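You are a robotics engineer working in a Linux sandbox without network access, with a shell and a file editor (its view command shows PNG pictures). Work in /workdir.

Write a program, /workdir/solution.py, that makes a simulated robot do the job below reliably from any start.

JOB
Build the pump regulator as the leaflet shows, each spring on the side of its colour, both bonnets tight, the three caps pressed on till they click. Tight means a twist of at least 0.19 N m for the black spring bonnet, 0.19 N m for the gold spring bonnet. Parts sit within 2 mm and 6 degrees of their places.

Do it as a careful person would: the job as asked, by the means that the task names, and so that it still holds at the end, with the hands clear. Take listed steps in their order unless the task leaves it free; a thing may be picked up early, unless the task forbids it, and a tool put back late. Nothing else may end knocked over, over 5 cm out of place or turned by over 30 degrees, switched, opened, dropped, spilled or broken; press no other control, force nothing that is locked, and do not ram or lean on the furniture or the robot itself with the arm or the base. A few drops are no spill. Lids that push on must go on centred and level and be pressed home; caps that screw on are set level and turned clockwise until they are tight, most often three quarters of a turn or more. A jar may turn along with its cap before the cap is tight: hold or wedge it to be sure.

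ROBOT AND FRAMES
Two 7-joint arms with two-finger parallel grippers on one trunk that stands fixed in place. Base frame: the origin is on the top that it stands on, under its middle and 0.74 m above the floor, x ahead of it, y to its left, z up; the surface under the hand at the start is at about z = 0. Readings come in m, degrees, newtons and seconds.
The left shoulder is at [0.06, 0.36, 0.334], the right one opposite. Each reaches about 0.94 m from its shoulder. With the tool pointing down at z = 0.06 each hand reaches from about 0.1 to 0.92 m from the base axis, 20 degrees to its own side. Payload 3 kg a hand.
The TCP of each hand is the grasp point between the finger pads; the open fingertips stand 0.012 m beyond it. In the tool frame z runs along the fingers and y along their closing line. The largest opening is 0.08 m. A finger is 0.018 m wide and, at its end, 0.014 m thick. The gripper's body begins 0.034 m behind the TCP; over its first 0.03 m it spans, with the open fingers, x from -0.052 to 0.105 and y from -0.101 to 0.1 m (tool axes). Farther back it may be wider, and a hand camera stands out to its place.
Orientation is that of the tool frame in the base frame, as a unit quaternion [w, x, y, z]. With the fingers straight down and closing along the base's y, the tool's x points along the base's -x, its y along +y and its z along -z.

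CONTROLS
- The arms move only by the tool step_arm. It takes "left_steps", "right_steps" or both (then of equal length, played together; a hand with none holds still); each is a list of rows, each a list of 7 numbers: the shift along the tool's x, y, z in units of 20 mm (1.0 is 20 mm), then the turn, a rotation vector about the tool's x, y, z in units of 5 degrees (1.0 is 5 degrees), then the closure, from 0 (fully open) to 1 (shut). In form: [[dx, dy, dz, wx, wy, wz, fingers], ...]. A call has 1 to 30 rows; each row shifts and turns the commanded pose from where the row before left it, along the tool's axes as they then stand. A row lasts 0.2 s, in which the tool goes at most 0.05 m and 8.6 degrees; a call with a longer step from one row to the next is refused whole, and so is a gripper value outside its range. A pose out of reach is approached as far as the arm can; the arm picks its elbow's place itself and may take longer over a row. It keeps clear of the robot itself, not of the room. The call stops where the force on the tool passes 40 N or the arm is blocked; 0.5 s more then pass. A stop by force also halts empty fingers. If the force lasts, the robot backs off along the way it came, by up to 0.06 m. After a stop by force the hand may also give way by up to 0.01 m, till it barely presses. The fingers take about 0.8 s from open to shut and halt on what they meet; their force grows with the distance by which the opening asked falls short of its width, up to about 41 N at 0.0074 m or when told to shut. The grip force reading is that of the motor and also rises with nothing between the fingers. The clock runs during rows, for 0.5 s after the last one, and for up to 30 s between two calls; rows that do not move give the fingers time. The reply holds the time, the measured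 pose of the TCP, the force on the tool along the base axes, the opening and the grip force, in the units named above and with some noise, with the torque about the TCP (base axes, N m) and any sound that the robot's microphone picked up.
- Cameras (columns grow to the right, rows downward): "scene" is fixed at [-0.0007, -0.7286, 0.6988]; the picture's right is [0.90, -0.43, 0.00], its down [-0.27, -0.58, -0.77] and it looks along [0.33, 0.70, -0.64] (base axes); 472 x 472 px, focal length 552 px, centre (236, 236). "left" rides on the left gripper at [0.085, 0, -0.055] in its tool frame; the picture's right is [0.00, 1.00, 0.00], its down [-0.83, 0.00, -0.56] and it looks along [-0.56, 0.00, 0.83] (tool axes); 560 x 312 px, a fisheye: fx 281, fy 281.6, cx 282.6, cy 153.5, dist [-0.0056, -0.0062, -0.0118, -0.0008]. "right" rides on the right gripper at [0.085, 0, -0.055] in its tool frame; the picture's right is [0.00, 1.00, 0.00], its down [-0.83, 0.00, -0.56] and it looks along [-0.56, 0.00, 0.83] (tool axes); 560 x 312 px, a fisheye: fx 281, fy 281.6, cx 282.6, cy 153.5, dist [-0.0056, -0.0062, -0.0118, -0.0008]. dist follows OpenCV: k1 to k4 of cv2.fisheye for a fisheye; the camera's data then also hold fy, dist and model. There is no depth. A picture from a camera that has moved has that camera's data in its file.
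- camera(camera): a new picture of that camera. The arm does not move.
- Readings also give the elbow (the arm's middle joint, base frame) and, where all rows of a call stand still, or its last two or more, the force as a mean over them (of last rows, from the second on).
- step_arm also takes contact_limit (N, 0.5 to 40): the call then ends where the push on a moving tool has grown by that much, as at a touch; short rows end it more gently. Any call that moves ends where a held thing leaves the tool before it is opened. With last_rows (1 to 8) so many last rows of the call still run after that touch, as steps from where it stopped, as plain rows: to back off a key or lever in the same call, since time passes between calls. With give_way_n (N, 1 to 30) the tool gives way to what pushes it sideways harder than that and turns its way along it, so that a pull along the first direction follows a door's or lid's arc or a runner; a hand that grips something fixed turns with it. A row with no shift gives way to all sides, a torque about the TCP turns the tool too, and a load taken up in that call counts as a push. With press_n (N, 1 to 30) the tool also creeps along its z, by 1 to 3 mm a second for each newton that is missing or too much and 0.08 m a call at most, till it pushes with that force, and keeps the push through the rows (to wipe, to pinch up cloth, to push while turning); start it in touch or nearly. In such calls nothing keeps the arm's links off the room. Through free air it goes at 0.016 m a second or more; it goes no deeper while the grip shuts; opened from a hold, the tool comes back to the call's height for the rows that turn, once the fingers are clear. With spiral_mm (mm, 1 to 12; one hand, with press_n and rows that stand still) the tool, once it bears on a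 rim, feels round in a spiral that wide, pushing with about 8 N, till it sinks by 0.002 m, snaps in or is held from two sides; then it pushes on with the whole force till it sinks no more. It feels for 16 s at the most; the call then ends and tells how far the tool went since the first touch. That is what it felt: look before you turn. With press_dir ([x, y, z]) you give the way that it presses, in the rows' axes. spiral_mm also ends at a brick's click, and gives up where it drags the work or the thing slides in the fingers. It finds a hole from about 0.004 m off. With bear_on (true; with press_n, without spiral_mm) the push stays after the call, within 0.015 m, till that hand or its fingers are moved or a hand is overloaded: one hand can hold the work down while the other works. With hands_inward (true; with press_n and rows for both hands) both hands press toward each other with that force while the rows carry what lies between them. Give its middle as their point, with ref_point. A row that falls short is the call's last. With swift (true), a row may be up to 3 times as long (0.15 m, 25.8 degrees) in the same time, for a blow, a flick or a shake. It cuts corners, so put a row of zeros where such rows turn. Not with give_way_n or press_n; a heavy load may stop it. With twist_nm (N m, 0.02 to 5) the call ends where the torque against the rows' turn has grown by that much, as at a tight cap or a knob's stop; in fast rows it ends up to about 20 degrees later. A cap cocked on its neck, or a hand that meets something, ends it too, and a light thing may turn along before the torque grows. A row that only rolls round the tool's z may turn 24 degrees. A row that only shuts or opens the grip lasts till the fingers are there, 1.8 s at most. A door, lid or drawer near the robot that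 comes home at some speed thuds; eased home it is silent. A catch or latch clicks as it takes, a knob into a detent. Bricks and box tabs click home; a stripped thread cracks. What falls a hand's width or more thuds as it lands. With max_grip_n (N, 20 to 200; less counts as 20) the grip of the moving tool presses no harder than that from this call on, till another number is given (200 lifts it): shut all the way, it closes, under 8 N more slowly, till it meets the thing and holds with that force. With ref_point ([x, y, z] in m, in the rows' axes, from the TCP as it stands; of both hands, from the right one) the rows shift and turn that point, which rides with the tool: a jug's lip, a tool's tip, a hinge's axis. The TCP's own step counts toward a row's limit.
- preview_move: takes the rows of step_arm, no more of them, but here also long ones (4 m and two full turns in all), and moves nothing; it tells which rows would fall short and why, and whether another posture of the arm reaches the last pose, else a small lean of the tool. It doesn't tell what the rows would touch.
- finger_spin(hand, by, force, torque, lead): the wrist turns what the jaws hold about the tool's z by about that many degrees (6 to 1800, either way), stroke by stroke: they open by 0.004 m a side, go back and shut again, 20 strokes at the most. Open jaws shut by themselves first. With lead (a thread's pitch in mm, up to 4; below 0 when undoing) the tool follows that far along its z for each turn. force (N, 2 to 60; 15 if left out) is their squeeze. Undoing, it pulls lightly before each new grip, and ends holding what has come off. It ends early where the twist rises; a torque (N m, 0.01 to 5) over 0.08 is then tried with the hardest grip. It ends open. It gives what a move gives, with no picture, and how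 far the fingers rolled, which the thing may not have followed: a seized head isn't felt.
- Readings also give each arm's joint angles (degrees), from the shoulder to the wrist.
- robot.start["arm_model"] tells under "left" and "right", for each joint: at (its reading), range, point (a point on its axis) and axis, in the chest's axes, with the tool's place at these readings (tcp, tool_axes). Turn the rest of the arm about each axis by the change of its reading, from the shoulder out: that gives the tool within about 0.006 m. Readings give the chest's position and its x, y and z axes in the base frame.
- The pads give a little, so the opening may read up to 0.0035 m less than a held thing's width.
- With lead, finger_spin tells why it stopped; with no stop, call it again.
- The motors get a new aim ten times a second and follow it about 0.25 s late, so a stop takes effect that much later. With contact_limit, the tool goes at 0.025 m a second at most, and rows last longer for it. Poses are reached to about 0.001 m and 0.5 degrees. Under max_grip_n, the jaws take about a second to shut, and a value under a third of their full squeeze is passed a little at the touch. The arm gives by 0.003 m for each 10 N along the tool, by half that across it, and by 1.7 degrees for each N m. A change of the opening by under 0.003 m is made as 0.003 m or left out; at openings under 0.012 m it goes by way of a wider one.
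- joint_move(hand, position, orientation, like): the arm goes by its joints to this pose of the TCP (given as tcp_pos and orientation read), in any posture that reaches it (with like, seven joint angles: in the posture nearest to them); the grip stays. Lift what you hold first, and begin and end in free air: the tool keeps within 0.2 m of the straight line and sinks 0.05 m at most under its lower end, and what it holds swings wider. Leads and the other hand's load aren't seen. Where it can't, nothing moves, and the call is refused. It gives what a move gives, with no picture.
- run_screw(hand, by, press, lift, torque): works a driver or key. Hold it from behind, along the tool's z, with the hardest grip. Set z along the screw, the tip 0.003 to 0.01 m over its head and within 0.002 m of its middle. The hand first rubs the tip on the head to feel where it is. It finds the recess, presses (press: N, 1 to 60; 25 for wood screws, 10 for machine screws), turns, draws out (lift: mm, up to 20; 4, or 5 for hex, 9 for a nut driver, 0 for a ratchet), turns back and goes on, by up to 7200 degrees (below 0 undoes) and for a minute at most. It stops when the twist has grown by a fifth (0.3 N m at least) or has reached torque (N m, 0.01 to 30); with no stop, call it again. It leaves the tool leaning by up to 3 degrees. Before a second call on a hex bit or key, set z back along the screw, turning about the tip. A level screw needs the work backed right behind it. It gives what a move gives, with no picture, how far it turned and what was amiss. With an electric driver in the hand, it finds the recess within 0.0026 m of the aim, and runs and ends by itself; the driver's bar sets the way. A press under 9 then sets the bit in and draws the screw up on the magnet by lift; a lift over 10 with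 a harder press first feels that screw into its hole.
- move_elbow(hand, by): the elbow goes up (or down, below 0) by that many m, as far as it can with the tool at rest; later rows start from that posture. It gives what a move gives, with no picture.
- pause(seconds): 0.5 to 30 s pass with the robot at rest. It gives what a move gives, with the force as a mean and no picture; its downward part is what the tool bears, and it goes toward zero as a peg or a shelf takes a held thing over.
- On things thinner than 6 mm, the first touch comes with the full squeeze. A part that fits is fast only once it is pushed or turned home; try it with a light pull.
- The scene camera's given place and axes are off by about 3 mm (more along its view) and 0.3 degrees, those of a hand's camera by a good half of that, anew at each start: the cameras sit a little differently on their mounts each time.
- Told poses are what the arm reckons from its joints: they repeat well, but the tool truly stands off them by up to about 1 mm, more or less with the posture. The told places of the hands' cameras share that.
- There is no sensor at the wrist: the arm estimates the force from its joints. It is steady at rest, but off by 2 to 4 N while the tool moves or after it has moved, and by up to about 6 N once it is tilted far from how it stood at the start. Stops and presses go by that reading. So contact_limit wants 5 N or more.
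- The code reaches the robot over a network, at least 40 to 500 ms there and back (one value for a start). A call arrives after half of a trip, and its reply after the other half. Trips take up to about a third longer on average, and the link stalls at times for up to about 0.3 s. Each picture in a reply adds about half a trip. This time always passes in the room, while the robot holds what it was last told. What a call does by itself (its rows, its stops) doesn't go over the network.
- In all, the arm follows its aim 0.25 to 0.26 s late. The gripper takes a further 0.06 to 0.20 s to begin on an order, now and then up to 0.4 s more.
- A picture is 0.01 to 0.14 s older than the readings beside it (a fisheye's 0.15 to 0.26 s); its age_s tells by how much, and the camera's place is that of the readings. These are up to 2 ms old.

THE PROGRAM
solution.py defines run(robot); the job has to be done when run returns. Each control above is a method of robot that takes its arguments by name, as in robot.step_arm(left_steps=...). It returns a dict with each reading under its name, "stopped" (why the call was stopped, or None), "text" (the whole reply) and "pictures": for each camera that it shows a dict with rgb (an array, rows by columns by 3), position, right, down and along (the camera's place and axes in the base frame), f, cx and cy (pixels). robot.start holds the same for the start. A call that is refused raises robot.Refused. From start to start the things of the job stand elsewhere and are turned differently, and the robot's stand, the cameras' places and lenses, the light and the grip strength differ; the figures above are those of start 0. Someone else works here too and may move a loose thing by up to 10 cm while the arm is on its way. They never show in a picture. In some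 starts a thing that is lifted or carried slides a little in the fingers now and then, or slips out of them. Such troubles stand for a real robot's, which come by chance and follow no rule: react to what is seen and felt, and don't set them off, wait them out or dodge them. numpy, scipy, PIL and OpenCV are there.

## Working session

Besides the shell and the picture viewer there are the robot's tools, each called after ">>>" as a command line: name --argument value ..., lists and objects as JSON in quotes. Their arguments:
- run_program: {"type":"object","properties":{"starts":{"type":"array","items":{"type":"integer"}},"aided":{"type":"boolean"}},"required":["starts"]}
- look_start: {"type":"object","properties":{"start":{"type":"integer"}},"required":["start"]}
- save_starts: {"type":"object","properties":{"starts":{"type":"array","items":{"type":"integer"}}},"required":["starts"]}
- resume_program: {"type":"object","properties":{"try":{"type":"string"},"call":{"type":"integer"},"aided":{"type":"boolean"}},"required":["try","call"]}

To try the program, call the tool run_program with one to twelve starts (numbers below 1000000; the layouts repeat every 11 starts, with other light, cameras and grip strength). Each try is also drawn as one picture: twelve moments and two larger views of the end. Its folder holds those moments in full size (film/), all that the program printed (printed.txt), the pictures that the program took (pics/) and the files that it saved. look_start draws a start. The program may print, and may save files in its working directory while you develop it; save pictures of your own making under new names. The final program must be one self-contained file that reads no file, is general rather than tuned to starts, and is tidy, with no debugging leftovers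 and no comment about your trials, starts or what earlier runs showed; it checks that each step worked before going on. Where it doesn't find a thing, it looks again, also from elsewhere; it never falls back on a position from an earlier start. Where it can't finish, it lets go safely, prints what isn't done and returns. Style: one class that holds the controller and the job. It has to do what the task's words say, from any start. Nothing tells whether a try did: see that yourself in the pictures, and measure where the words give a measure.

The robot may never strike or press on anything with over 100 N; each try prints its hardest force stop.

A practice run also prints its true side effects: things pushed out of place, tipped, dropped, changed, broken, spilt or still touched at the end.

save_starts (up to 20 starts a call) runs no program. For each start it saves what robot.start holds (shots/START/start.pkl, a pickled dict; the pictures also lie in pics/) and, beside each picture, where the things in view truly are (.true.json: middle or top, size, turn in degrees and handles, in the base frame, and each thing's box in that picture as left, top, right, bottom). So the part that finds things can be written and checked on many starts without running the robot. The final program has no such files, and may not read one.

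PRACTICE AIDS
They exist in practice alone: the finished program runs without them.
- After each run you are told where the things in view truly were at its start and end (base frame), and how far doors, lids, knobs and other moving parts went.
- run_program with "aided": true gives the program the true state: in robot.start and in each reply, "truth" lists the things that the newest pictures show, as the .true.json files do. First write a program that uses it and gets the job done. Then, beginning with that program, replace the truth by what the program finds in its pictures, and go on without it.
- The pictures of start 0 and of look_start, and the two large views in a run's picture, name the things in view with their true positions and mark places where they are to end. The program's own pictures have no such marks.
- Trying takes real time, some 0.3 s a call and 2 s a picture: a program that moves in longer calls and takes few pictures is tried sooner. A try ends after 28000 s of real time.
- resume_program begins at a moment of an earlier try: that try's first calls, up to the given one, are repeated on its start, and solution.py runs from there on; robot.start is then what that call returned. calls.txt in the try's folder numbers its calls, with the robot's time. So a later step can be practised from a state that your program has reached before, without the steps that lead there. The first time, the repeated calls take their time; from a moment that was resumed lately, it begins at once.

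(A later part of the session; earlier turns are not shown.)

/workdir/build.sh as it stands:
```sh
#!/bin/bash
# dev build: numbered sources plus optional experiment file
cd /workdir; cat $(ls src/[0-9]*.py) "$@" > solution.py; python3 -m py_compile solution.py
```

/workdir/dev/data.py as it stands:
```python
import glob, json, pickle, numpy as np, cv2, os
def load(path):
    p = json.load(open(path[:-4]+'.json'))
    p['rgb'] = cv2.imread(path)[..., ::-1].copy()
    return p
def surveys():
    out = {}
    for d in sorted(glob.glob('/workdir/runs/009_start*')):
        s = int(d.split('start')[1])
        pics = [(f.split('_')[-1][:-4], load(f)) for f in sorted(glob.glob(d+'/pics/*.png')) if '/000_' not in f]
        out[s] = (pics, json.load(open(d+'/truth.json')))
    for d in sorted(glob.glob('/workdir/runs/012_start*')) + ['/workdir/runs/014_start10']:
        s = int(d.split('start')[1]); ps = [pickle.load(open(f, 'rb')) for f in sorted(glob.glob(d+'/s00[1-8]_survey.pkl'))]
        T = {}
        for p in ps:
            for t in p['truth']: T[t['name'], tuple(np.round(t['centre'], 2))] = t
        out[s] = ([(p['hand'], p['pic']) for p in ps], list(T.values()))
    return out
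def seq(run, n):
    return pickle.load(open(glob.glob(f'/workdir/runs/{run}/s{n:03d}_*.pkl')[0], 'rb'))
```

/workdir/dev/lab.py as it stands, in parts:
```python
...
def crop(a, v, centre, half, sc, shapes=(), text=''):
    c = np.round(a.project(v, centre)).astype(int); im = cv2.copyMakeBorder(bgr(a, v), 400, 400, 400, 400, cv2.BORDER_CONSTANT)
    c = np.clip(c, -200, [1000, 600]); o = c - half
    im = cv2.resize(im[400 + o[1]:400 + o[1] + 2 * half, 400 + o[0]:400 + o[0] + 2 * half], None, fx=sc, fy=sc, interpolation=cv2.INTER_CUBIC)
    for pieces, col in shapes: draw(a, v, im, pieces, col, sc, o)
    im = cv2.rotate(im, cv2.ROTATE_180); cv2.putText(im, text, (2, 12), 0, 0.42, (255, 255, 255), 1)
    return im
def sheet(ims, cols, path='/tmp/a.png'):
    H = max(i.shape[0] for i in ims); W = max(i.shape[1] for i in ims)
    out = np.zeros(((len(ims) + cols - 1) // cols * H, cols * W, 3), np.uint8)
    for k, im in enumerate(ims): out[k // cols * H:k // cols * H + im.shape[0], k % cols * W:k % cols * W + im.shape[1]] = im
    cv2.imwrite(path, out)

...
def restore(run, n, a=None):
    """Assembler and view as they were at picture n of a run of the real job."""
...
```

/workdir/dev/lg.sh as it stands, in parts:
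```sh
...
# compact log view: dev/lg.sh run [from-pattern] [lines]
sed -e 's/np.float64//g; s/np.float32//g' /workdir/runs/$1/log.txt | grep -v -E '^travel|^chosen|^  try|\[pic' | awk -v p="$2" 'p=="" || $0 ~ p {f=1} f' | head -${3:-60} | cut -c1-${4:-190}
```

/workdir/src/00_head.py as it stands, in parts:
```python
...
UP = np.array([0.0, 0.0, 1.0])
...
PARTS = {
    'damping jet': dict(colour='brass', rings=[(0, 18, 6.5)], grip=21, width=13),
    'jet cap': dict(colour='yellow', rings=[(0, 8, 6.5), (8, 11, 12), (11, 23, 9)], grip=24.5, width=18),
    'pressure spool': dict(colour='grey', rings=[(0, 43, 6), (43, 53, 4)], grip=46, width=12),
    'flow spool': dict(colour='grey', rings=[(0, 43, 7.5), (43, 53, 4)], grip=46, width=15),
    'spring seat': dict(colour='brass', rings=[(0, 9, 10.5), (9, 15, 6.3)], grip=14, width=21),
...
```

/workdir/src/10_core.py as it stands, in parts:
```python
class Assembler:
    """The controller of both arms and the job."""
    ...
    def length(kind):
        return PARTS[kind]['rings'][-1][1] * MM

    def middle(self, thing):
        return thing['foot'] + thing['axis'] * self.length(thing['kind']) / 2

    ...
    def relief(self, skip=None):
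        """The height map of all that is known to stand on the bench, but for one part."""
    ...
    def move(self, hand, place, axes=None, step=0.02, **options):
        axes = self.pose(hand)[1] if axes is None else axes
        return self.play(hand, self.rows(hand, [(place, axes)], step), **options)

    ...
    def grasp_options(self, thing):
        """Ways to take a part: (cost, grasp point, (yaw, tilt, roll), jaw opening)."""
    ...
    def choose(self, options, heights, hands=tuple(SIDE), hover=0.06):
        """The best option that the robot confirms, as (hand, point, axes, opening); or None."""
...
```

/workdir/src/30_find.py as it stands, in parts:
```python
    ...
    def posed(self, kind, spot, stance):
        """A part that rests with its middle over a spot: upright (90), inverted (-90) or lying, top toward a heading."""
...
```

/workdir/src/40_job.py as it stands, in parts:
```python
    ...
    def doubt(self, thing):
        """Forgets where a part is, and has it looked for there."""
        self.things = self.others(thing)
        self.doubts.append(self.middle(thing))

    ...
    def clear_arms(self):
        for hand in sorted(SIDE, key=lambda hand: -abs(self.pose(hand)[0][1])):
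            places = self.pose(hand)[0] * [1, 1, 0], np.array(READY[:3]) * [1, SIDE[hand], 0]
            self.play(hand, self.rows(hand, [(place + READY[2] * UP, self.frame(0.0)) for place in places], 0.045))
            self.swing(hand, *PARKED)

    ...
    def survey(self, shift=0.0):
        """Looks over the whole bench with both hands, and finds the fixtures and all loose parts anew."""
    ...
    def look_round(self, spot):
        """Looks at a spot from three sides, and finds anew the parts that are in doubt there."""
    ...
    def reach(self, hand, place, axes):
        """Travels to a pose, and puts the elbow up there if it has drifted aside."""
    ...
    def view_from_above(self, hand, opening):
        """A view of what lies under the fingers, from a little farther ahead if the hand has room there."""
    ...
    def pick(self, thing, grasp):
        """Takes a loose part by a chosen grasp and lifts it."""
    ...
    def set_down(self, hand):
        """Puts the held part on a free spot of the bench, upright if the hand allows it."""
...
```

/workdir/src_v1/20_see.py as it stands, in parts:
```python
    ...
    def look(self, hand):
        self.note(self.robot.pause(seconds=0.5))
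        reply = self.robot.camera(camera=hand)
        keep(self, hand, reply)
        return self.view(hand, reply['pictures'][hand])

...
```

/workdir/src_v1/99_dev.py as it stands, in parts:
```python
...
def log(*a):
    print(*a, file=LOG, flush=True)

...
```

```bash
cd /workdir; sed -e 's/np.float64//g' runs/022_start8/log.txt | awk '/=====/{f=1} f' | grep -v -E '^travel|^chosen|^  try|^swing|elbow' | cut -c1-200 | head -120
```

```text
===== damping jet 186.8
  [pic 25 view_from_above t=230.2]
   confirm damping jet fit 0.96 seen 0.94 edges 0.82 [1.5 0.  0. ]
         truth damping jet upright [0.2096 0.1075 0.009 ] err [0.6 0.5 0. ] tilt 0 age 0
  [pic 26 pick t=235.9]
   confirm damping jet fit 0.98 seen 0.96 edges 0.82 [-0.3  0.1  0. ]
         truth damping jet upright [0.2093 0.1075 0.009 ] err [0.3 0.5 0. ] tilt 0 age 0
   shut [0.2094 0.1079 0.0239] F [-0.3 -1.4  0.7] T [0.17, 0.05, -0.13] w 0.0121 36.8 None t 240.2
   set down 0.3 [ 0.4473 -0.1621  0.0165] F [-0.1 -0.9  1.2] T [0.36, -0.1, -0.17] w 0.0119 36.8 stopped in row 8 (right hand): the force on the tool changed by as much as was asked; the commanded pos
  [pic 27 view_from_above t=268.8]
   confirm damping jet fit 0.95 seen 0.94 edges 0.83 [-4.7 -5.9  0. ]
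         truth damping jet lying [ 0.4358 -0.1564  0.0065] err [ 0.8 -0.4  0.5] tilt 90 age 0
Traceback (most recent call last):
  File "solution.py", line 1573, in run
    a.pick(thing, grasp)
    ~~~~~~^^^^^^^^^^^^^^
  File "solution.py", line 1255, in pick
    raise self.Upset('the part lies a little otherwise')
<run_path>.Assembler.Upset: the part lies a little otherwise

===== red tamper cap 268.8
   preview 13 right hand would fall short: row 11, 12, 13 (row 11: the arm would meet the other arm; short by 0.042 m and 18.0 degrees; another 
   preview 11 right hand would fall short: row 9, 10 (row 9: the arm would meet the other arm; short by 0.015 m and 6.0 degrees; another posture
   preview 11 right hand would fall short: row 9, 10, 11 (row 9: the arm would meet the other arm; short by 0.025 m and 11.0 degrees; another po
   preview 12 right hand would fall short: row 10, 11, 12 (row 10: the arm would meet the other arm; short by 0.033 m and 14.0 degrees; another 
   preview 13 right hand would fall short: row 11, 12, 13 (row 11: the arm would meet the other arm; short by 0.043 m and 19.0 degrees; another 
  [pic 28 view_from_above t=283.4]
   confirm red tamper cap fit 0.99 seen 1.0 edges 0.87 [ 0.  -0.3  0. ]
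         truth red tamper cap upright [0.2291 0.1471 0.009 ] err [0.1 0.1 0. ] tilt 0 age 0
  [pic 29 pick t=287.9]
   confirm red tamper cap fit 0.99 seen 1.0 edges 0.88 [ 0.2 -0.2  0. ]
         truth red tamper cap upright [0.2294 0.1468 0.009 ] err [ 0.4 -0.2  0. ] tilt 0 age 0
   shut [0.2262 0.1484 0.0198] F [-0.7 -0.5  1.6] T [0.15, 0.03, -0.06] w 0.02 37.2 None t 292.4
   preview 12 right hand would fall short: row 2, 3, 4, 5, 6, 7, 8, 9 (row 2: the arm would meet the other arm; short by 0.004 m and 1.0 degrees
   preview 12 right hand would fall short: row 3, 4, 5, 6, 7, 8, 9, 10 (row 3: the arm would meet the other arm; short by 0.028 m and 7.0 degree
   preview 12 right hand would fall short: row 2, 3, 4, 5, 6, 7, 8, 9 (row 2: the arm would meet the other arm; short by 0.004 m and 1.0 degrees
   preview 12 right hand would fall short: row 3, 4, 5, 6, 7, 8, 9, 10 (row 3: the arm would meet the other arm; short by 0.028 m and 7.0 degree
   preview 12 right hand would fall short: row 2, 3, 4, 5, 6 (row 2: the arm would meet the other arm; short by 0.004 m and 1.0 degrees; another
   preview 12 right hand would fall short: row 3, 4, 5, 6, 7, 8, 9, 10 (row 3: the arm would meet the other arm; short by 0.029 m and 7.0 degree
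   preview 12 right hand would fall short: row 2, 3, 4, 5, 6, 7, 8, 9, 10, 11, 12 (row 2: the arm would meet the other arm; short by 0.015 m and
   preview 12 right hand would fall short: row 2, 3, 4, 5, 6, 7, 8, 9, 10, 11, 12 (row 2: the arm would meet the other arm; short by 0.009 m and
   preview 12 right hand would fall short: row 2, 3, 4, 5, 6, 7 (row 2: the arm would meet the other arm; short by 0.006 m and 1.0 degrees; anot
   preview 12 right hand would fall short: row 2, 3, 4, 5, 6, 7, 8, 9, 10, 11, 12 (row 2: the arm would meet the other arm; short by 0.011 m and
   preview 12 right hand would fall short: row 2, 3, 4, 5, 6, 7, 8, 9 (row 2: the arm would meet the other arm; short by 0.007 m and 2.0 degrees
   preview 12 right hand would fall short: row 2, 3, 4, 5, 6, 7, 8, 9, 10, 11, 12 (row 2: the arm would meet the other arm; short by 0.013 m and
   preview 12 right hand would fall short: row 2, 3, 4, 5, 6, 7, 8, 9, 10, 11, 12 (row 2: the arm would meet the other arm; short by 0.01 m and 
   preview 12 right hand would fall short: row 2, 3, 4, 5, 6, 7, 8, 9 (row 2: the arm would meet the other arm; short by 0.007 m and 2.0 degrees
   preview 12 right hand would fall short: row 2, 3, 4, 5, 6, 7, 8, 9, 10, 11, 12 (row 2: the arm would meet the other arm; short by 0.012 m and
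   preview 12 right hand would fall short: row 2, 3, 4, 5, 6, 7, 8, 9, 10, 11, 12 (row 2: the arm would meet the other arm; short by 0.016 m and
   preview 12 right hand would fall short: row 2, 3, 4, 5, 6, 7, 8, 9, 10, 11, 12 (row 2: the arm would meet the other arm; short by 0.012 m and
   preview 12 right hand would fall short: row 2, 3, 4, 5, 6, 7, 8, 9, 10 (row 2: the arm would meet the other arm; short by 0.007 m and 2.0 deg
   preview 13 right hand would fall short: row 2, 3, 4, 5, 6, 7, 8, 9, 10, 11, 12, 13 (row 2: the arm would meet the other arm; short by 0.012 m
   preview 13 right hand would fall short: row 2, 3, 4, 5, 6, 7, 8, 9, 10, 11, 12, 13 (row 2: the arm would meet the other arm; short by 0.012 m
   preview 12 right hand would fall short: row 2, 3, 4, 5, 6, 7, 8, 9, 10, 11, 12 (row 2: the arm would meet the other arm; short by 0.017 m and
   preview 12 right hand would fall short: row 2, 3, 4, 5, 6, 7, 8, 9, 10 (row 2: the arm would meet the other arm; short by 0.007 m and 2.0 deg
   preview 13 right hand would fall short: row 2, 3, 4, 5, 6, 7, 8, 9, 10, 11, 12, 13 (row 2: the arm would meet the other arm; short by 0.013 m
   preview 12 right hand would fall short: row 2, 3, 4, 5, 6, 7, 8, 9, 10, 11, 12 (row 2: the arm would meet the other arm; short by 0.007 m and
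   preview 12 right hand would fall short: row 3, 4, 5, 6, 7, 8, 9, 10 (row 3: the arm would meet the other arm; short by 0.033 m and 8.0 degree
   preview 12 right hand would fall short: row 2, 3, 4, 5, 6, 7, 8, 9, 10, 11, 12 (row 2: the arm would meet the other arm; short by 0.012 m and
   preview 12 right hand would fall short: row 2, 3, 4, 5, 6, 7, 8, 9, 10, 11, 12 (row 2: the arm would meet the other arm; short by 0.016 m and
   preview 12 right hand would fall short: row 2, 3, 4, 5, 6, 7, 8, 9, 10, 11, 12 (row 2: the arm would meet the other arm; short by 0.017 m and
   preview 12 right hand would fall short: row 2, 3, 4, 5, 6, 7, 8, 9, 10, 11, 12 (row 2: the arm would meet the other arm; short by 0.012 m and
   preview 12 right hand would fall short: row 2, 3, 4, 5, 6, 7, 8, 9, 10, 11, 12 (row 2: the arm would meet the other arm; short by 0.018 m and
   preview 12 right hand would fall short: row 2, 3, 4, 5, 6, 7, 8, 9, 10, 11, 12 (row 2: the arm would meet the other arm; short by 0.01 m and 
   preview 12 right hand would fall short: row 2, 3, 4, 5, 6, 7, 8, 9, 10, 11, 12 (row 2: the arm would meet the other arm; short by 0.016 m and
   preview 12 right hand would fall short: row 2, 3, 4, 5, 6, 7, 8, 9, 10, 11, 12 (row 2: the arm would meet the other arm; short by 0.013 m and
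   preview 12 right hand would fall short: row 2, 3, 4, 5, 6, 7, 8, 9 (row 2: the arm would meet the other arm; short by 0.01 m and 2.0 degrees;
   set down 0.0 [ 0.5156 -0.2094  0.02  ] F [-0.8 -0.4 -0.4] T [0.21, 0.07, -0.21] w 0.02 37.2 stopped in row 9 (right hand): the force on the tool changed by as much as was asked; the commanded pose 
  [pic 30 view_from_above t=333.2]
   confirm red tamper cap fit 0.99 seen 1.0 edges 0.91 [ 3.4 -2.   0. ]
         truth red tamper cap lying [ 0.519  -0.2025  0.0105] err [-0.   0.5 -0.5] tilt 90 age 0
Traceback (most recent call last):
  File "solution.py", line 1573, in run
    a.pick(thing, grasp)
    ~~~~~~^^^^^^^^^^^^^^
  File "solution.py", line 1255, in pick
    raise self.Upset('the part lies a little otherwise')
<run_path>.Assembler.Upset: the part lies a little otherwise

===== green tamper cap 335.4
  [pic 31 view_from_above t=343.6]
   confirm green tamper cap fit 0.98 seen 0.98 edges 0.83 [0.4 0.8 0. ]
         truth green tamper cap upright [ 0.3776 -0.2447  0.009 ] err [1.6 0.3 0. ] tilt 0 age 0
  [pic 32 pick t=350.3]
   confirm green tamper cap fit 0.99 seen 0.98 edges 0.86 [-0.3 -0.1  0. ]
         truth green tamper cap upright [ 0.3773 -0.2448  0.009 ] err [1.3 0.2 0. ] tilt 0 age 0
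   shut [ 0.3778 -0.2447  0.0196] F [ 0.7 -1.8  0.2] T [0.27, 0.1, -0.28] w 0.0236 37.2 None t 354.8
   set down 0.4 [ 0.4    -0.2502  0.0195] F [ 1.6 -2.3 -0.9] T [0.37, 0.34, -0.37] w 0.0236 37.0 stopped in row 9 (right hand): the force on the tool changed by as much as was asked; the commanded pos
  [pic 33 view_from_above t=384.7]
   confirm green tamper cap fit 0.82 seen 0.98 edges 0.89 [5.3 8.3 0. ]
         truth green tamper cap lying [ 0.3956 -0.242   0.0125] err [0.6 0.  0.5] tilt 90 age 0
Traceback (most recent call last):
  File "solution.py", line 1573, in run
    a.pick(thing, grasp)
    ~~~~~~^^^^^^^^^^^^^^
  File "solution.py", line 1255, in pick
    raise self.Upset('the part lies a little otherwise')
<run_path>.Assembler.Upset: the part lies a little otherwise

===== spring seat 386.7
  [pic 34 view_from_above t=403.0]
   confirm spring seat fit 0.98 seen 0.96 edges 0.84 [0.6 0.1 0. ]
         truth spring seat upright [0.3776 0.2585 0.0075] err [ 1.6  1.5 -0.5] tilt 0 age 0
  [pic 35 pick t=409.8]
   confirm spring seat fit 0.99 seen 0.97 edges 0.82 [-0.2  0.1  0. ]
         truth spring seat upright [0.3774 0.2586 0.0075] err [ 1.4  1.6 -0.5] tilt 0 age 0
   shut [0.3779 0.2581 0.0163] F [-0.3 -2.7 -2.3] T [0.07, -0.15, -0.33] w 0.0198 37.3 None t 414.2
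   set down 1.2 [0.3898 0.3581 0.0174] F [-0.1 -2.8  0.7] T [0.22, -0.22, -0.25] w 0.0198 37.0 stopped in row 8 (left hand): the force on the tool changed by as much as was asked; the commanded pose n
  [pic 36 view_from_above t=455.0]
   confirm spring seat fit 0.89 seen 0.95 edges 0.84 [-6.1  5.1  0. ]
         truth spring seat lying [0.3838 0.3552 0.0105] err [0.8 1.2 0.5] tilt 90 age 0
Traceback (most recent call last):
  File "solution.py", line 1573, in run
    a.pick(thing, grasp)
    ~~~~~~^^^^^^^^^^^^^^
  File "solution.py", line 1255, in pick
    raise self.Upset('the part lies a little otherwise')
<run_path>.Assembler.Upset: the part lies a little otherwise

===== jet cap 455.0
```

```bash
cd /workdir; sed -e 's/np.float64//g' runs/022_start8/log.txt | grep -E '^travel|^swing|elbow|=====|calibrated' | cut -c1-170 | sed -n 22,62p
```

```text
travel right [ 0.38 -0.4   0.21] [90.  0.  0.] top 0.27 miss 0.0002 None [6.4, -29.9, -15.8, 167.4, -11.8, 42.2, -88.3]
travel right [0.3197 0.0306 0.135 ] [175.   0.   0.] top 0.21 miss 0.0013 None [47.5, 7.4, 8.7, 143.6, -2.0, 29.2, -117.1]
travel right [0.3197 0.0306 0.135 ] [90.  0.  0.] top 0.135 miss 0.0008 None [53.2, 7.2, 3.1, 143.7, -0.9, 28.9, -33.0]
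travel right [0.3197 0.0786 0.15  ] [-0.  0.  0.] top 0.15 miss 0.0005 None [65.8, 10.8, -6.2, 135.3, 1.5, 34.2, 58.2]
travel right [ 0.3197 -0.0174  0.15  ] [-0.  0.  0.] top 0.15 miss 0.0006 None [61.3, -0.4, -8.4, 150.9, 0.1, 29.4, 52.9]
calibrated right {'centre': array([0.3208, 0.03  , 0.    ]), 'yaw': (-0.07180119947773372)} [ 0.0011 -0.0009 -0.0001] [-0.1575 -0.0682  0.1633] 0.7634588479995728
travel right [ 0.44 -0.44  0.36] [-0.  0.  0.] top 0.36 miss 0.0013 None [31.3, -37.2, -37.3, 142.3, -22.7, 70.7, 8.1]
swing right [-78.0, -13.8, -1.1, 126.9, -0.2, 66.9, -33.8] None 157.8
swing left [-11.4, -29.5, -0.5, 143.8, -0.3, 65.6, -11.4] None 161.6
travel left [0.3208 0.03   0.135 ] [-175.    0.    0.] top 0.36 miss 0.0039 None [39.7, 0.3, 12.2, 153.0, 0.5, 26.6, -123.8]
travel left [0.3208 0.03   0.135 ] [-90.   0.   0.] top 0.137 miss 0.0005 None [39.2, 0.9, 12.3, 152.8, -0.2, 26.1, -38.1]
travel left [0.3209 0.078  0.15  ] [-0.  0.  0.] top 0.15 miss 0.0006 None [33.2, -7.3, 14.8, 159.0, 3.9, 28.2, 44.5]
travel left [ 0.3208 -0.018   0.15  ] [-0.  0.  0.] top 0.15 miss 0.0008 None [35.9, 4.2, 19.3, 145.1, -2.7, 31.1, 57.4]
calibrated left {'centre': array([0.3199, 0.0304, 0.    ]), 'yaw': (-0.00410640757904478)} [ 0.0017  0.0001 -0.0032] [ 0.0994 -0.3534 -0.0819] 0.7755529284477234
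===== damping jet 186.8
travel left [0.44 0.44 0.36] [-0.  0.  0.] top 0.36 miss 0.0009 None [8.1, -31.1, -17.7, 143.5, -10.0, 66.7, -3.2]
swing left [-78.1, -13.8, -1.0, 126.8, -0.2, 67.0, -33.9] None 215.6
swing right [-11.4, -29.5, -0.4, 143.8, -0.2, 65.7, -11.5] None 218.6
travel right [0.2081 0.1074 0.084 ] [100. -33.   0.] top 0.36 miss 0.0028 None [30.1, 44.2, 51.2, 112.4, -43.0, 80.4, 6.1]
   elbow [51.4, 32.8, 26.8, 114.2, -27.1, 71.2, -4.7] 228.8 [-0.0022 -0.0013  0.    ]
travel right [ 0.4467 -0.1616  0.0512] [120.  33.   0.] top 0.127 miss 0.0007 None [-11.6, 23.5, 30.2, 141.5, 40.0, 32.2, -139.4]
   elbow [15.9, 20.6, 4.0, 139.9, 53.2, 39.3, -147.8] 250.3 [0.     0.0008 0.0004]
travel right [ 0.4365 -0.1436  0.0769] [-60. -32.   0.] top 0.13 miss 0.0012 None [58.6, 20.1, -35.9, 140.5, 64.4, 49.8, 28.9]
   elbow [42.5, 17.0, -19.8, 141.3, 59.3, 44.9, 31.6] 267.3 [ 0.0003 -0.0014 -0.0002]
===== red tamper cap 268.8
travel right [0.2257 0.1494 0.08  ] [150. -33.   0.] top 0.14 miss 0.0008 None [75.0, 28.8, 4.9, 119.0, -42.9, 53.8, -37.9]
travel right [ 0.515  -0.2089  0.055 ] [90. 37.  0.] top 0.201 miss 0.001 None [12.3, 23.1, -0.3, 136.1, 73.5, 37.6, -144.6]
travel right [ 0.5156 -0.1925  0.074 ] [90.  0.  0.] top 0.08 miss 0.0009 None [41.6, 20.1, -19.0, 139.0, 17.1, 23.1, -82.2]
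===== green tamper cap 335.4
travel right [ 0.3772 -0.2455  0.08  ] [ 10. -33.   0.] top 0.08 miss 0.0006 None [60.7, 17.4, -40.7, 143.9, 18.5, 57.8, -6.8]
   elbow [45.8, 14.6, -26.6, 144.2, 13.0, 56.5, -2.4] 342.2 [-0.     -0.0001 -0.0006]
travel right [ 0.3997 -0.25    0.0541] [-180.   36.    0.] top 0.08 miss 0.0007 None [13.4, 20.8, 1.0, 138.0, 9.7, 57.1, -173.1]
travel right [ 0.3823 -0.2503  0.0754] [  0. -10.   0.] top 0.08 miss 0.0003 None [32.5, 4.7, -13.2, 159.7, 10.9, 26.0, 9.1]
===== spring seat 386.7
travel right [ 0.44 -0.44  0.36] [-0.  0.  0.] top 0.36 miss 0.0017 None [18.3, -33.7, -26.6, 143.7, -15.7, 67.6, 1.7]
swing right [-77.9, -13.7, -1.2, 126.6, -0.2, 67.3, -34.1] None 393.9
swing left [-11.7, -29.6, -0.3, 143.8, -0.1, 65.6, -11.6] None 397.7
travel left [0.377  0.2584 0.077 ] [ 30. -33.   0.] top 0.36 miss 0.0028 None [-3.6, 10.7, 12.9, 150.2, 23.9, 48.9, 19.1]
travel left [0.39   0.358  0.0512] [-90.  34.   0.] top 0.077 miss 0.0008 None [-94.6, 41.5, 61.9, 161.6, -26.7, 18.3, -96.5]
   elbow [-62.4, 17.3, 50.9, 159.0, 50.5, 25.5, -150.7] 425.0 [ 0.0003 -0.      0.0001]
travel left [0.44 0.44 0.36] [-0.  0.  0.] top 0.36 miss 0.0028 None [-79.5, -54.1, 53.7, 140.0, 41.2, 82.3, -48.1]
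```

View /workdir/runs/022_start8/film.png

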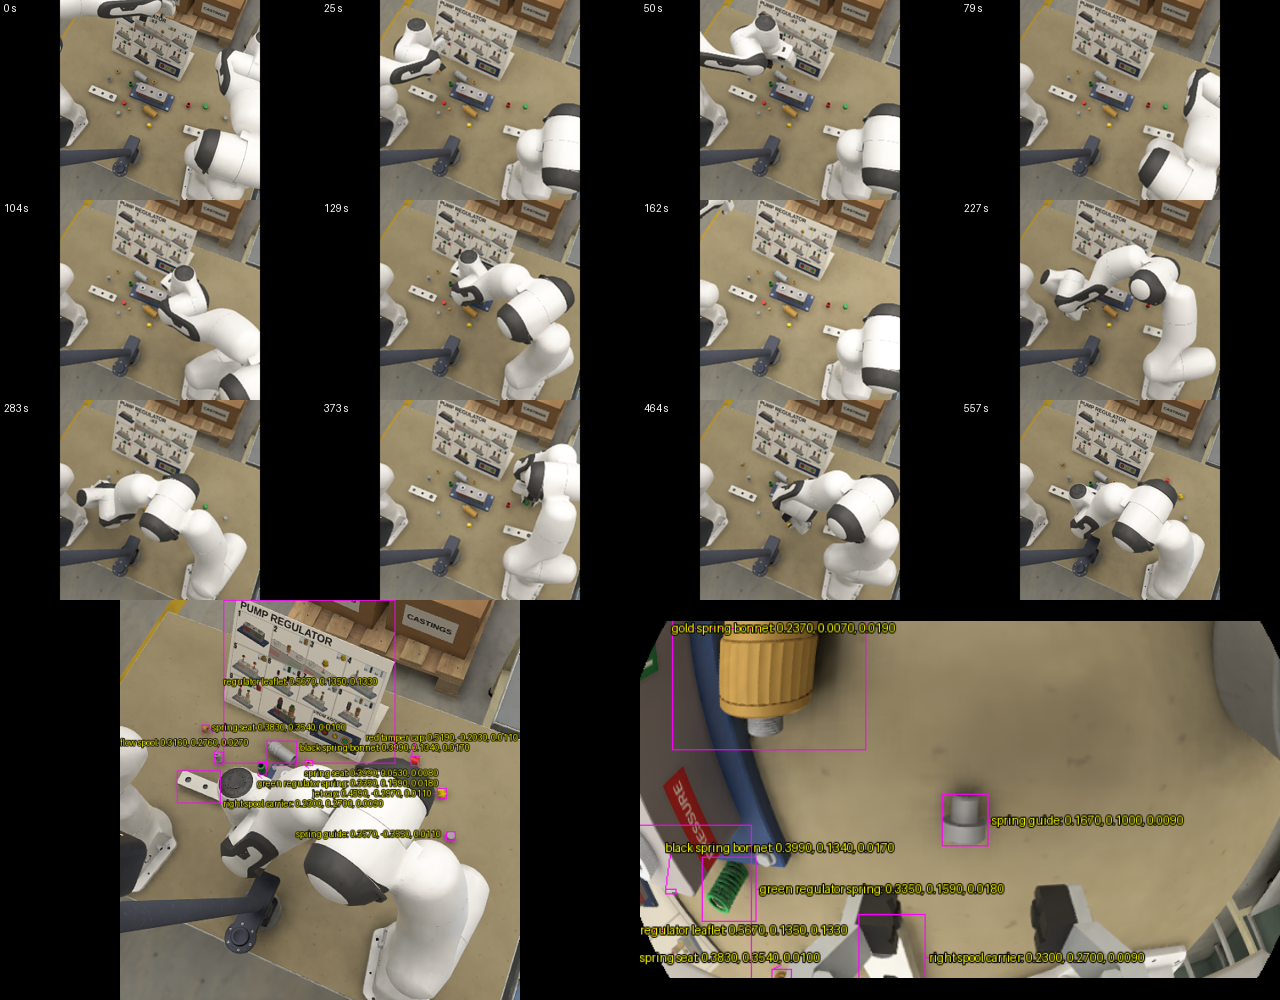

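```bash
cd /workdir; cat > src/exp6.py <<'E'

def run(robot):
    a = Assembler(robot)
    a.clear_arms(); a.survey()
    for kind in ('damping jet', 'red tamper cap', 'green tamper cap', 'spring seat', 'jet cap', 'spring guide'):
        log('=====', kind, a.now['t'])
        thing = next(t for t in a.things if t['kind'] == kind)
        real = PARTS[kind]
        try:
            for goal in ('lying', 'inverted'):
                if goal == 'inverted':
                    L = real['rings'][-1][1]
                    PARTS[kind] = dict(real, rings=[(L - h, L - l, r) for l, h, r in real['rings'][::-1]])
                    thing.update(foot=thing['foot'] + thing['axis'] * a.length(kind), axis=-thing['axis'])
                for _ in range(4):
                    opts = [o for o in a.grasp_options(thing) if goal != 'lying' or abs(o[2][1]) in (33, 50)]
                    grasp = a.choose(opts, a.relief(thing))
                    try:
                        a.pick(thing, grasp); break
                    except a.Upset as e:
                        log('UPSET', e)
                        if a.doubts:
                            a.look_round(a.doubts.pop()); thing = a.things[-1]
                if goal == 'lying':
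                    ht = a.holding_tilt
                    a.holding_tilt = lambda rise: ht(0)
                    a.set_down(grasp[0])
                    del a.holding_tilt
                else:
                    a.set_down(grasp[0])
                thing = a.things[-1]
            PARTS[kind] = real
            thing.update(a.posed(kind, a.middle(thing) * [1, 1, 0], 'inverted'))
            up = a.posed(kind, a.middle(thing) * [1, 1, 0], 'upright')
            hand, point, axes, opening = a.choose(a.grasp_options(up), a.relief(thing))
            a.closure[hand] = 1 - opening / 0.08
            a.reach(hand, point + 0.06 * UP, axes)
            log('INVERTED', kind)
            a.view_from_above(hand, opening)
            a.move(hand, point + 0.028 * UP, axes); a.look(hand)
            a.move(hand, point + 0.06 * UP, axes)
            a.doubt(thing); a.look_round(a.doubts.pop())
        except Exception as e:
            import traceback; log(traceback.format_exc())
            PARTS[kind] = real
            if a.held: a.set_down(a.active)
E
./build.sh src/exp6.py
```

```text
(no output)
```

>>> run_program --starts '[8]' --aided true

```text
start 8: the program crashed; ended at 713 s after 427 calls; force stops 0; side effects: rg seat red is still touched; picture: runs/023_start8/film.png
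truly, at the start (base frame, m): pressure spool middle [0.225, -0.211, 0.033], turned -83.0 degrees; spring seat middle [0.376, 0.257, 0.008], turned 117.0 degrees; red regulator spring middle [0.345, -0.161, 0.018], turned 70.0 degrees; spring guide middle [0.357, -0.355, 0.011], turned 172.0 degrees; flow spool middle [0.316, 0.276, 0.027], turned -5.0 degrees; spring seat middle [0.399, 0.053, 0.008], turned 66.0 degrees; green regulator spring middle [0.335, 0.159, 0.018], turned 35.0 degrees; spring guide middle [0.168, 0.147, 0.011], turned 124.0 degrees; damping jet middle [0.209, 0.107, 0.009], turned -105.0 degrees; black spring bonnet middle [0.399, 0.134, 0.017], turned -104.0 degrees; red tamper cap middle [0.229, 0.147, 0.009], turned -116.0 degrees; gold spring bonnet middle [0.237, 0.007, 0.019], turned -105.0 degrees; green tamper cap middle [0.376, -0.245, 0.009], turned -94.0 degrees; jet cap middle [0.171, -0.02, 0.012], turned 14.0 degrees; regulator leaflet middle [0.567, 0.135, 0.133], turned -94.0 degrees; left spool carrier middle [0.231, -0.261, 0.009], turned -83.0 degrees
truly, at the end (base frame, m): pressure spool middle [0.225, -0.211, 0.033], turned -83.0 degrees; spring seat middle [0.394, 0.354, 0.07], turned -3.0 degrees; spring guide middle [0.357, -0.355, 0.011], turned 172.0 degrees; flow spool middle [0.316, 0.276, 0.027], turned -5.0 degrees; spring seat middle [0.399, 0.053, 0.008], turned 66.0 degrees; green regulator spring middle [0.335, 0.159, 0.018], turned 35.0 degrees; spring guide middle [0.168, 0.147, 0.011], turned 124.0 degrees; black spring bonnet middle [0.399, 0.134, 0.017], turned -104.0 degrees; red tamper cap middle [0.516, -0.203, 0.011], turned 120.0 degrees; gold spring bonnet middle [0.237, 0.007, 0.019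], turned -105.0 degrees; jet cap middle [0.171, -0.02, 0.012], turned 14.0 degrees; right spool carrier middle [0.23, 0.27, 0.009], turned -90.0 degrees; regulator leaflet middle [0.567, 0.135, 0.133], turned -94.0 degrees
Traceback (most recent call last):
  File "solution.py", line 1579, in run
    a.set_down(grasp[0])
    ~~~~~~~~~~^^^^^^^^^^
  File "solution.py", line 1321, in set_down
    raise self.Failed(f'there is no room to set the {self.held["kind"]} down')
<run_path>.Assembler.Failed: there is no room to set the spring seat down

During handling of the above exception, another exception occurred:

Traceback (most recent call last):
  File "solution.py", line 1595, in run
    if a.held: a.set_down(a.active)
               ~~~~~~~~~~^^^^^^^^^^
  File "solution.py", line 1321, in set_down
    raise self.Failed(f'there is no room to set the {self.held["kind"]} down')
<run_path>.Assembler.Failed: there is no room to set the spring seat down
```

```bash
cd /workdir; sed -e 's/np.float64//g' runs/023_start8/log.txt | awk '/=====/{f=1} f' | grep -v -E '^chosen|^swing|elbow|^travel|^  try|preview|confirm|known' | cut -c1-150 | grep -v -E 'truth .* age [1-9]' | awk '!/truth/ || /jet|tamper|seat/' | head -90; sed -e 's/np.float64//g' runs/023_start8/log.txt | tail -150 | grep -E 'preview|try|travel|shut' | cut -c1-220 | head -14
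```

```text
===== damping jet 185.3
  [pic 25 view_from_above t=228.5]
         truth damping jet upright [0.2096 0.1079 0.009 ] err [0.6 0.9 0. ] tilt 0 age 0
  [pic 26 pick t=232.8]
         truth damping jet upright [0.2096 0.1079 0.009 ] err [0.6 0.9 0. ] tilt 0 age 0
   shut [0.2099 0.1077 0.0235] F [ 0.7 -1.3  1.9] T [0.2, 0.08, -0.08] w 0.0121 36.8 None t 237.3
   set down 0.3 [ 0.447  -0.1614  0.0164] F [ 0.8 -0.7  0. ] T [0.03, 0.02, -0.05] w 0.0121 37.1 stopped in row 10 (right hand): the force on the tool
  [pic 27 view_from_above t=264.3]
         truth damping jet lying [ 0.4412 -0.1542  0.0065] err [ 1.2 -1.2 -0.5] tilt 90 age 0
UPSET the part lies a little otherwise
  [pic 28 view_from_above t=268.6]
         truth damping jet lying [ 0.4413 -0.1541  0.0065] err [ 1.3 -1.1 -0.5] tilt 90 age 0
  [pic 29 pick t=275.4]
         truth damping jet lying [ 0.4414 -0.1541  0.0065] err [ 1.4 -1.1 -0.5] tilt 90 age 0
   shut [ 0.4375 -0.1476  0.016 ] F [-0.2 -1.2 -0.3] T [0.37, 0.13, -0.21] w 0.0117 37.1 None t 279.8
   set down 0.0 [ 0.4368 -0.1436  0.0162] F [-0.5 -1.4  0.2] T [0.25, -0.02, -0.31] w 0.0117 37.4 stopped in row 9 (right hand): the force on the tool
INVERTED damping jet
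  [pic 30 view_from_above t=300.0]
  [pic 31 run t=305.0]
look round [ 0.4406 -0.15    0.009 ]
  [pic 32 look_round t=310.8]
  [pic 33 look_round t=318.6]
  [pic 34 look_round t=340.6]
   holes pressure spool []
   holes flow spool []
   blob brass [ 0.4406 -0.148   0.    ] 0.77 [('damping jet', 'lying', 1148, (0.92), (0.92), 0.74)]
         truth jet cap upright [ 0.1709 -0.02    0.0115] err [-0.1  0.  -0.5] tilt 0 age 0
         truth red tamper cap upright [0.2292 0.1472 0.009 ] err [0.2 0.2 0. ] tilt 0 age 0
         truth green tamper cap upright [ 0.3773 -0.2454  0.009 ] err [ 1.3 -0.4  0. ] tilt 0 age 0
         truth spring seat upright [0.377  0.2583 0.0075] err [ 1.   1.3 -0.5] tilt 0 age 0
         truth spring seat upright [0.3993 0.0528 0.0075] err [ 0.3 -0.2 -0.5] tilt 0 age 0
         truth damping jet lying [ 0.4406 -0.1489  0.0065] err [0.6 0.1 0.5] tilt 90 age 0
===== red tamper cap 340.6
  [pic 35 view_from_above t=367.9]
         truth red tamper cap upright [0.2292 0.1473 0.009 ] err [0.2 0.3 0. ] tilt 0 age 0
  [pic 36 pick t=373.4]
         truth red tamper cap upright [0.2294 0.1471 0.009 ] err [0.4 0.1 0. ] tilt 0 age 0
   shut [0.2288 0.1469 0.0205] F [ 0.1 -1.7  1.8] T [0.31, 0.01, 0.13] w 0.02 37.0 None t 377.8
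   set down 0.1 [ 0.5158 -0.2114  0.0176] F [ 0.1 -1.2  1.1] T [0.26, 0.08, -0.08] w 0.02 36.7 stopped in row 10 (right hand): the force on the tool c
  [pic 37 view_from_above t=418.2]
         truth red tamper cap lying [ 0.5165 -0.2031  0.0105] err [ 0.5 -0.1 -0.5] tilt 90 age 0
  [pic 38 pick t=426.3]
         truth red tamper cap lying [ 0.5165 -0.2027  0.0105] err [ 0.5  0.3 -0.5] tilt 90 age 0
   shut [ 0.5159 -0.1951  0.0139] F [-0.4 -1.9  0.9] T [0.31, -0.1, -0.04] w 0.0194 36.8 None t 430.7
   set down 0.3 [ 0.5213 -0.1958  0.0142] F [ 0.  -1.5  0.2] T [0.25, 0.01, -0.08] w 0.0194 36.8 stopped in row 9 (right hand): the force on the tool 
INVERTED red tamper cap
  [pic 39 view_from_above t=450.6]
  [pic 40 run t=454.0]
look round [ 0.5147 -0.1996  0.009 ]
  [pic 41 look_round t=460.4]
  [pic 42 look_round t=467.6]
  [pic 43 look_round t=488.7]
   holes pressure spool []
   holes flow spool []
   blob red [ 0.5167 -0.2036  0.    ] 0.91 [('red tamper cap', 'lying', 2484, (0.98), (0.98), 0.84), ('red tamper cap', 'upright', 2264, (0.85), (0.96
         truth jet cap upright [ 0.1709 -0.02    0.0115] err [-0.1  0.  -0.5] tilt 0 age 0
         truth green tamper cap upright [ 0.3773 -0.2454  0.009 ] err [ 1.3 -0.4  0. ] tilt 0 age 0
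         truth spring seat upright [0.377  0.2583 0.0075] err [ 1.   1.3 -0.5] tilt 0 age 0
         truth spring seat upright [0.3993 0.0528 0.0075] err [ 0.3 -0.2 -0.5] tilt 0 age 0
         truth damping jet lying [ 0.4406 -0.1489  0.0065] err [0.6 0.1 0.5] tilt 90 age 0
         truth red tamper cap lying [ 0.5165 -0.203   0.0105] err [ 0.5 -0.  -0.5] tilt 90 age 0
===== green tamper cap 488.7
  [pic 44 view_from_above t=496.3]
         truth green tamper cap upright [ 0.3774 -0.2447  0.009 ] err [1.4 0.3 0. ] tilt 0 age 0
  [pic 45 pick t=500.8]
         truth green tamper cap upright [ 0.3773 -0.2449  0.009 ] err [1.3 0.1 0. ] tilt 0 age 0
   shut [ 0.3775 -0.2449  0.0202] F [ 0.5 -3.1 -0.1] T [0.09, 0.01, -0.35] w 0.0238 36.8 None t 505.1
   set down 0.5 [ 0.3759 -0.25    0.0197] F [ 0.1 -3.  -0.8] T [0.1, 0.09, -0.33] w 0.0238 37.0 stopped in row 10 (left hand): the force on the tool c
  [pic 46 view_from_above t=535.7]
         truth green tamper cap lying [ 0.3684 -0.2463  0.0125] err [-1.6  0.7  0.5] tilt 90 age 0
UPSET the part lies a little otherwise
  [pic 47 view_from_above t=540.3]
         truth green tamper cap lying [ 0.3684 -0.2464  0.0125] err [-1.6  0.6  0.5] tilt 90 age 0
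  [pic 48 pick t=545.8]
         truth green tamper cap lying [ 0.3683 -0.2463  0.0125] err [-1.7  0.7  0.5] tilt 90 age 0
   shut [ 0.3597 -0.2478  0.0219] F [-0.7 -1.6  2.7] T [0.34, 0.53, 0.03] w 0.023 37.1 None t 550.1
   set down 1.5 [ 0.374  -0.2499  0.0204] F [ 0.6 -2.2 -1.6] T [-0.14, 0.05, -0.13] w 0.023 37.1 stopped in row 8 (left hand): the force on the tool c
INVERTED green tamper cap
  [pic 49 view_from_above t=574.2]
  [pic 50 run t=579.3]
look round [ 0.3656 -0.2498  0.009 ]
  [pic 51 look_round t=592.0]
  [pic 52 look_round t=603.6]
  [pic 53 look_round t=610.9]
   holes pressure spool []
   holes flow spool []
   blob green [ 0.3656 -0.2498  0.    ] 0.92 [('green tamper cap', 'upright', 3398, (0.96), (0.97), 0.82), ('green tamper cap', 'lying', 3096, (0.94),
         truth jet cap upright [ 0.1709 -0.02    0.0115] err [-0.1  0.  -0.5] tilt 0 age 0
         truth spring seat upright [0.377  0.2583 0.0075] err [ 1.   1.3 -0.5] tilt 0 age 0
         truth spring seat upright [0.3993 0.0528 0.0075] err [ 0.3 -0.2 -0.5] tilt 0 age 0
  try 10.2 left [0.377  0.2583 0.017 ] [ 30 -33   0] 0.037000000000000005 ((0.016), (0.0), 24)
travel left [0.377  0.2583 0.077 ] [ 30. -33.   0.] top 0.146 miss 0.0011 None [50.6, 14.1, -39.3, 148.5, 37.0, 54.8, 8.9]
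   shut [0.3777 0.2589 0.0164] F [-0.4 -2.4 -2.5] T [-0.02, 0.01, -0.26] w 0.0196 36.9 None t 632.1
  try 5.8 left [0.39   0.3581 0.0164] [270.  35.   0.] 0.0356 ((0.016), (0.0), 16)
travel left [0.39   0.3581 0.0514] [-90.  35.   0.] top 0.077 miss 0.0006 None [-74.0, 22.8, 59.0, 159.7, 38.8, 23.0, -143.3]
travel left [0.44 0.44 0.36] [-0.  0.  0.] top 0.36 miss 0.0021 None [-70.4, -47.2, 48.2, 141.8, 34.4, 76.4, -42.0]
  try 11.3 right [0.3903 0.3408 0.017 ] [90. 33.  0.] 0.045 ((0.016), (0.0), 38)
travel right [0.3903 0.3408 0.077 ] [90. 33.  0.] top 0.36 miss 0.0007 None [42.1, 55.0, 25.3, 91.3, -5.9, 9.2, -32.4]
  try 6.8 right [0.3941 0.3464 0.017 ] [86. 33.  0.] 0.045 ((0.016), (0.0), 37)
travel right [0.3941 0.3464 0.077 ] [86. 33. -0.] top 0.078 miss 0.0003 None [49.0, 54.0, 18.5, 89.9, 5.9, 8.2, -35.4]
   shut [0.3935 0.346  0.0171] F [-0.4 -1.3  0.6] T [0.34, -0.19, -0.23] w 0.0196 37.6 None t 685.6
  try 6.4 right [0.3841 0.4    0.0185] [180. -54.   0.] 0.0356 ((0.016), (0.0), 13)
   preview 14 right hand would fall short: row 6, 7, 8, 9, 10, 11, 12, 13, 14 (row 6: the arm is stretched; short by 0.003 m and 4.0 degrees; no
  try 6.5 right [0.3849 0.422  0.0185] [210. -54.   0.] 0.0356 ((0.016), (0.0), 18)
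```

```bash
cd /workdir/dev; cat > t_cue.py <<'E'
from lab import *
ims = []; a = None
run = '023_start8'
for n, name in ((25,'damping jet'),(26,'damping jet'),(28,'damping jet'),(29,'damping jet'),(30,'damping jet'),(31,'damping jet'),(32,'damping jet'),(33,'damping jet'),(34,'damping jet'),(35,'red tamper cap'),(37,'red tamper cap'),(39,'red tamper cap'),(41,'red tamper cap'),(42,'red tamper cap'),(43,'red tamper cap'),(44,'green tamper cap'),(45,'green tamper cap'),(49,'green tamper cap'),(50,'green tamper cap'),(51,'green tamper cap'),(52,'green tamper cap')):
    a, v = restore(run, n, a)
    t = [t for t in v['truth'] if t['name'] == name]
    if t: ims.append(crop(a, v, np.array(t[0]['centre']), 45, 2, (), f"{n} tilt {t[0]['tilt']}"))
sheet(ims, 7)
E
python3 t_cue.py
```

```text
(no output)
```

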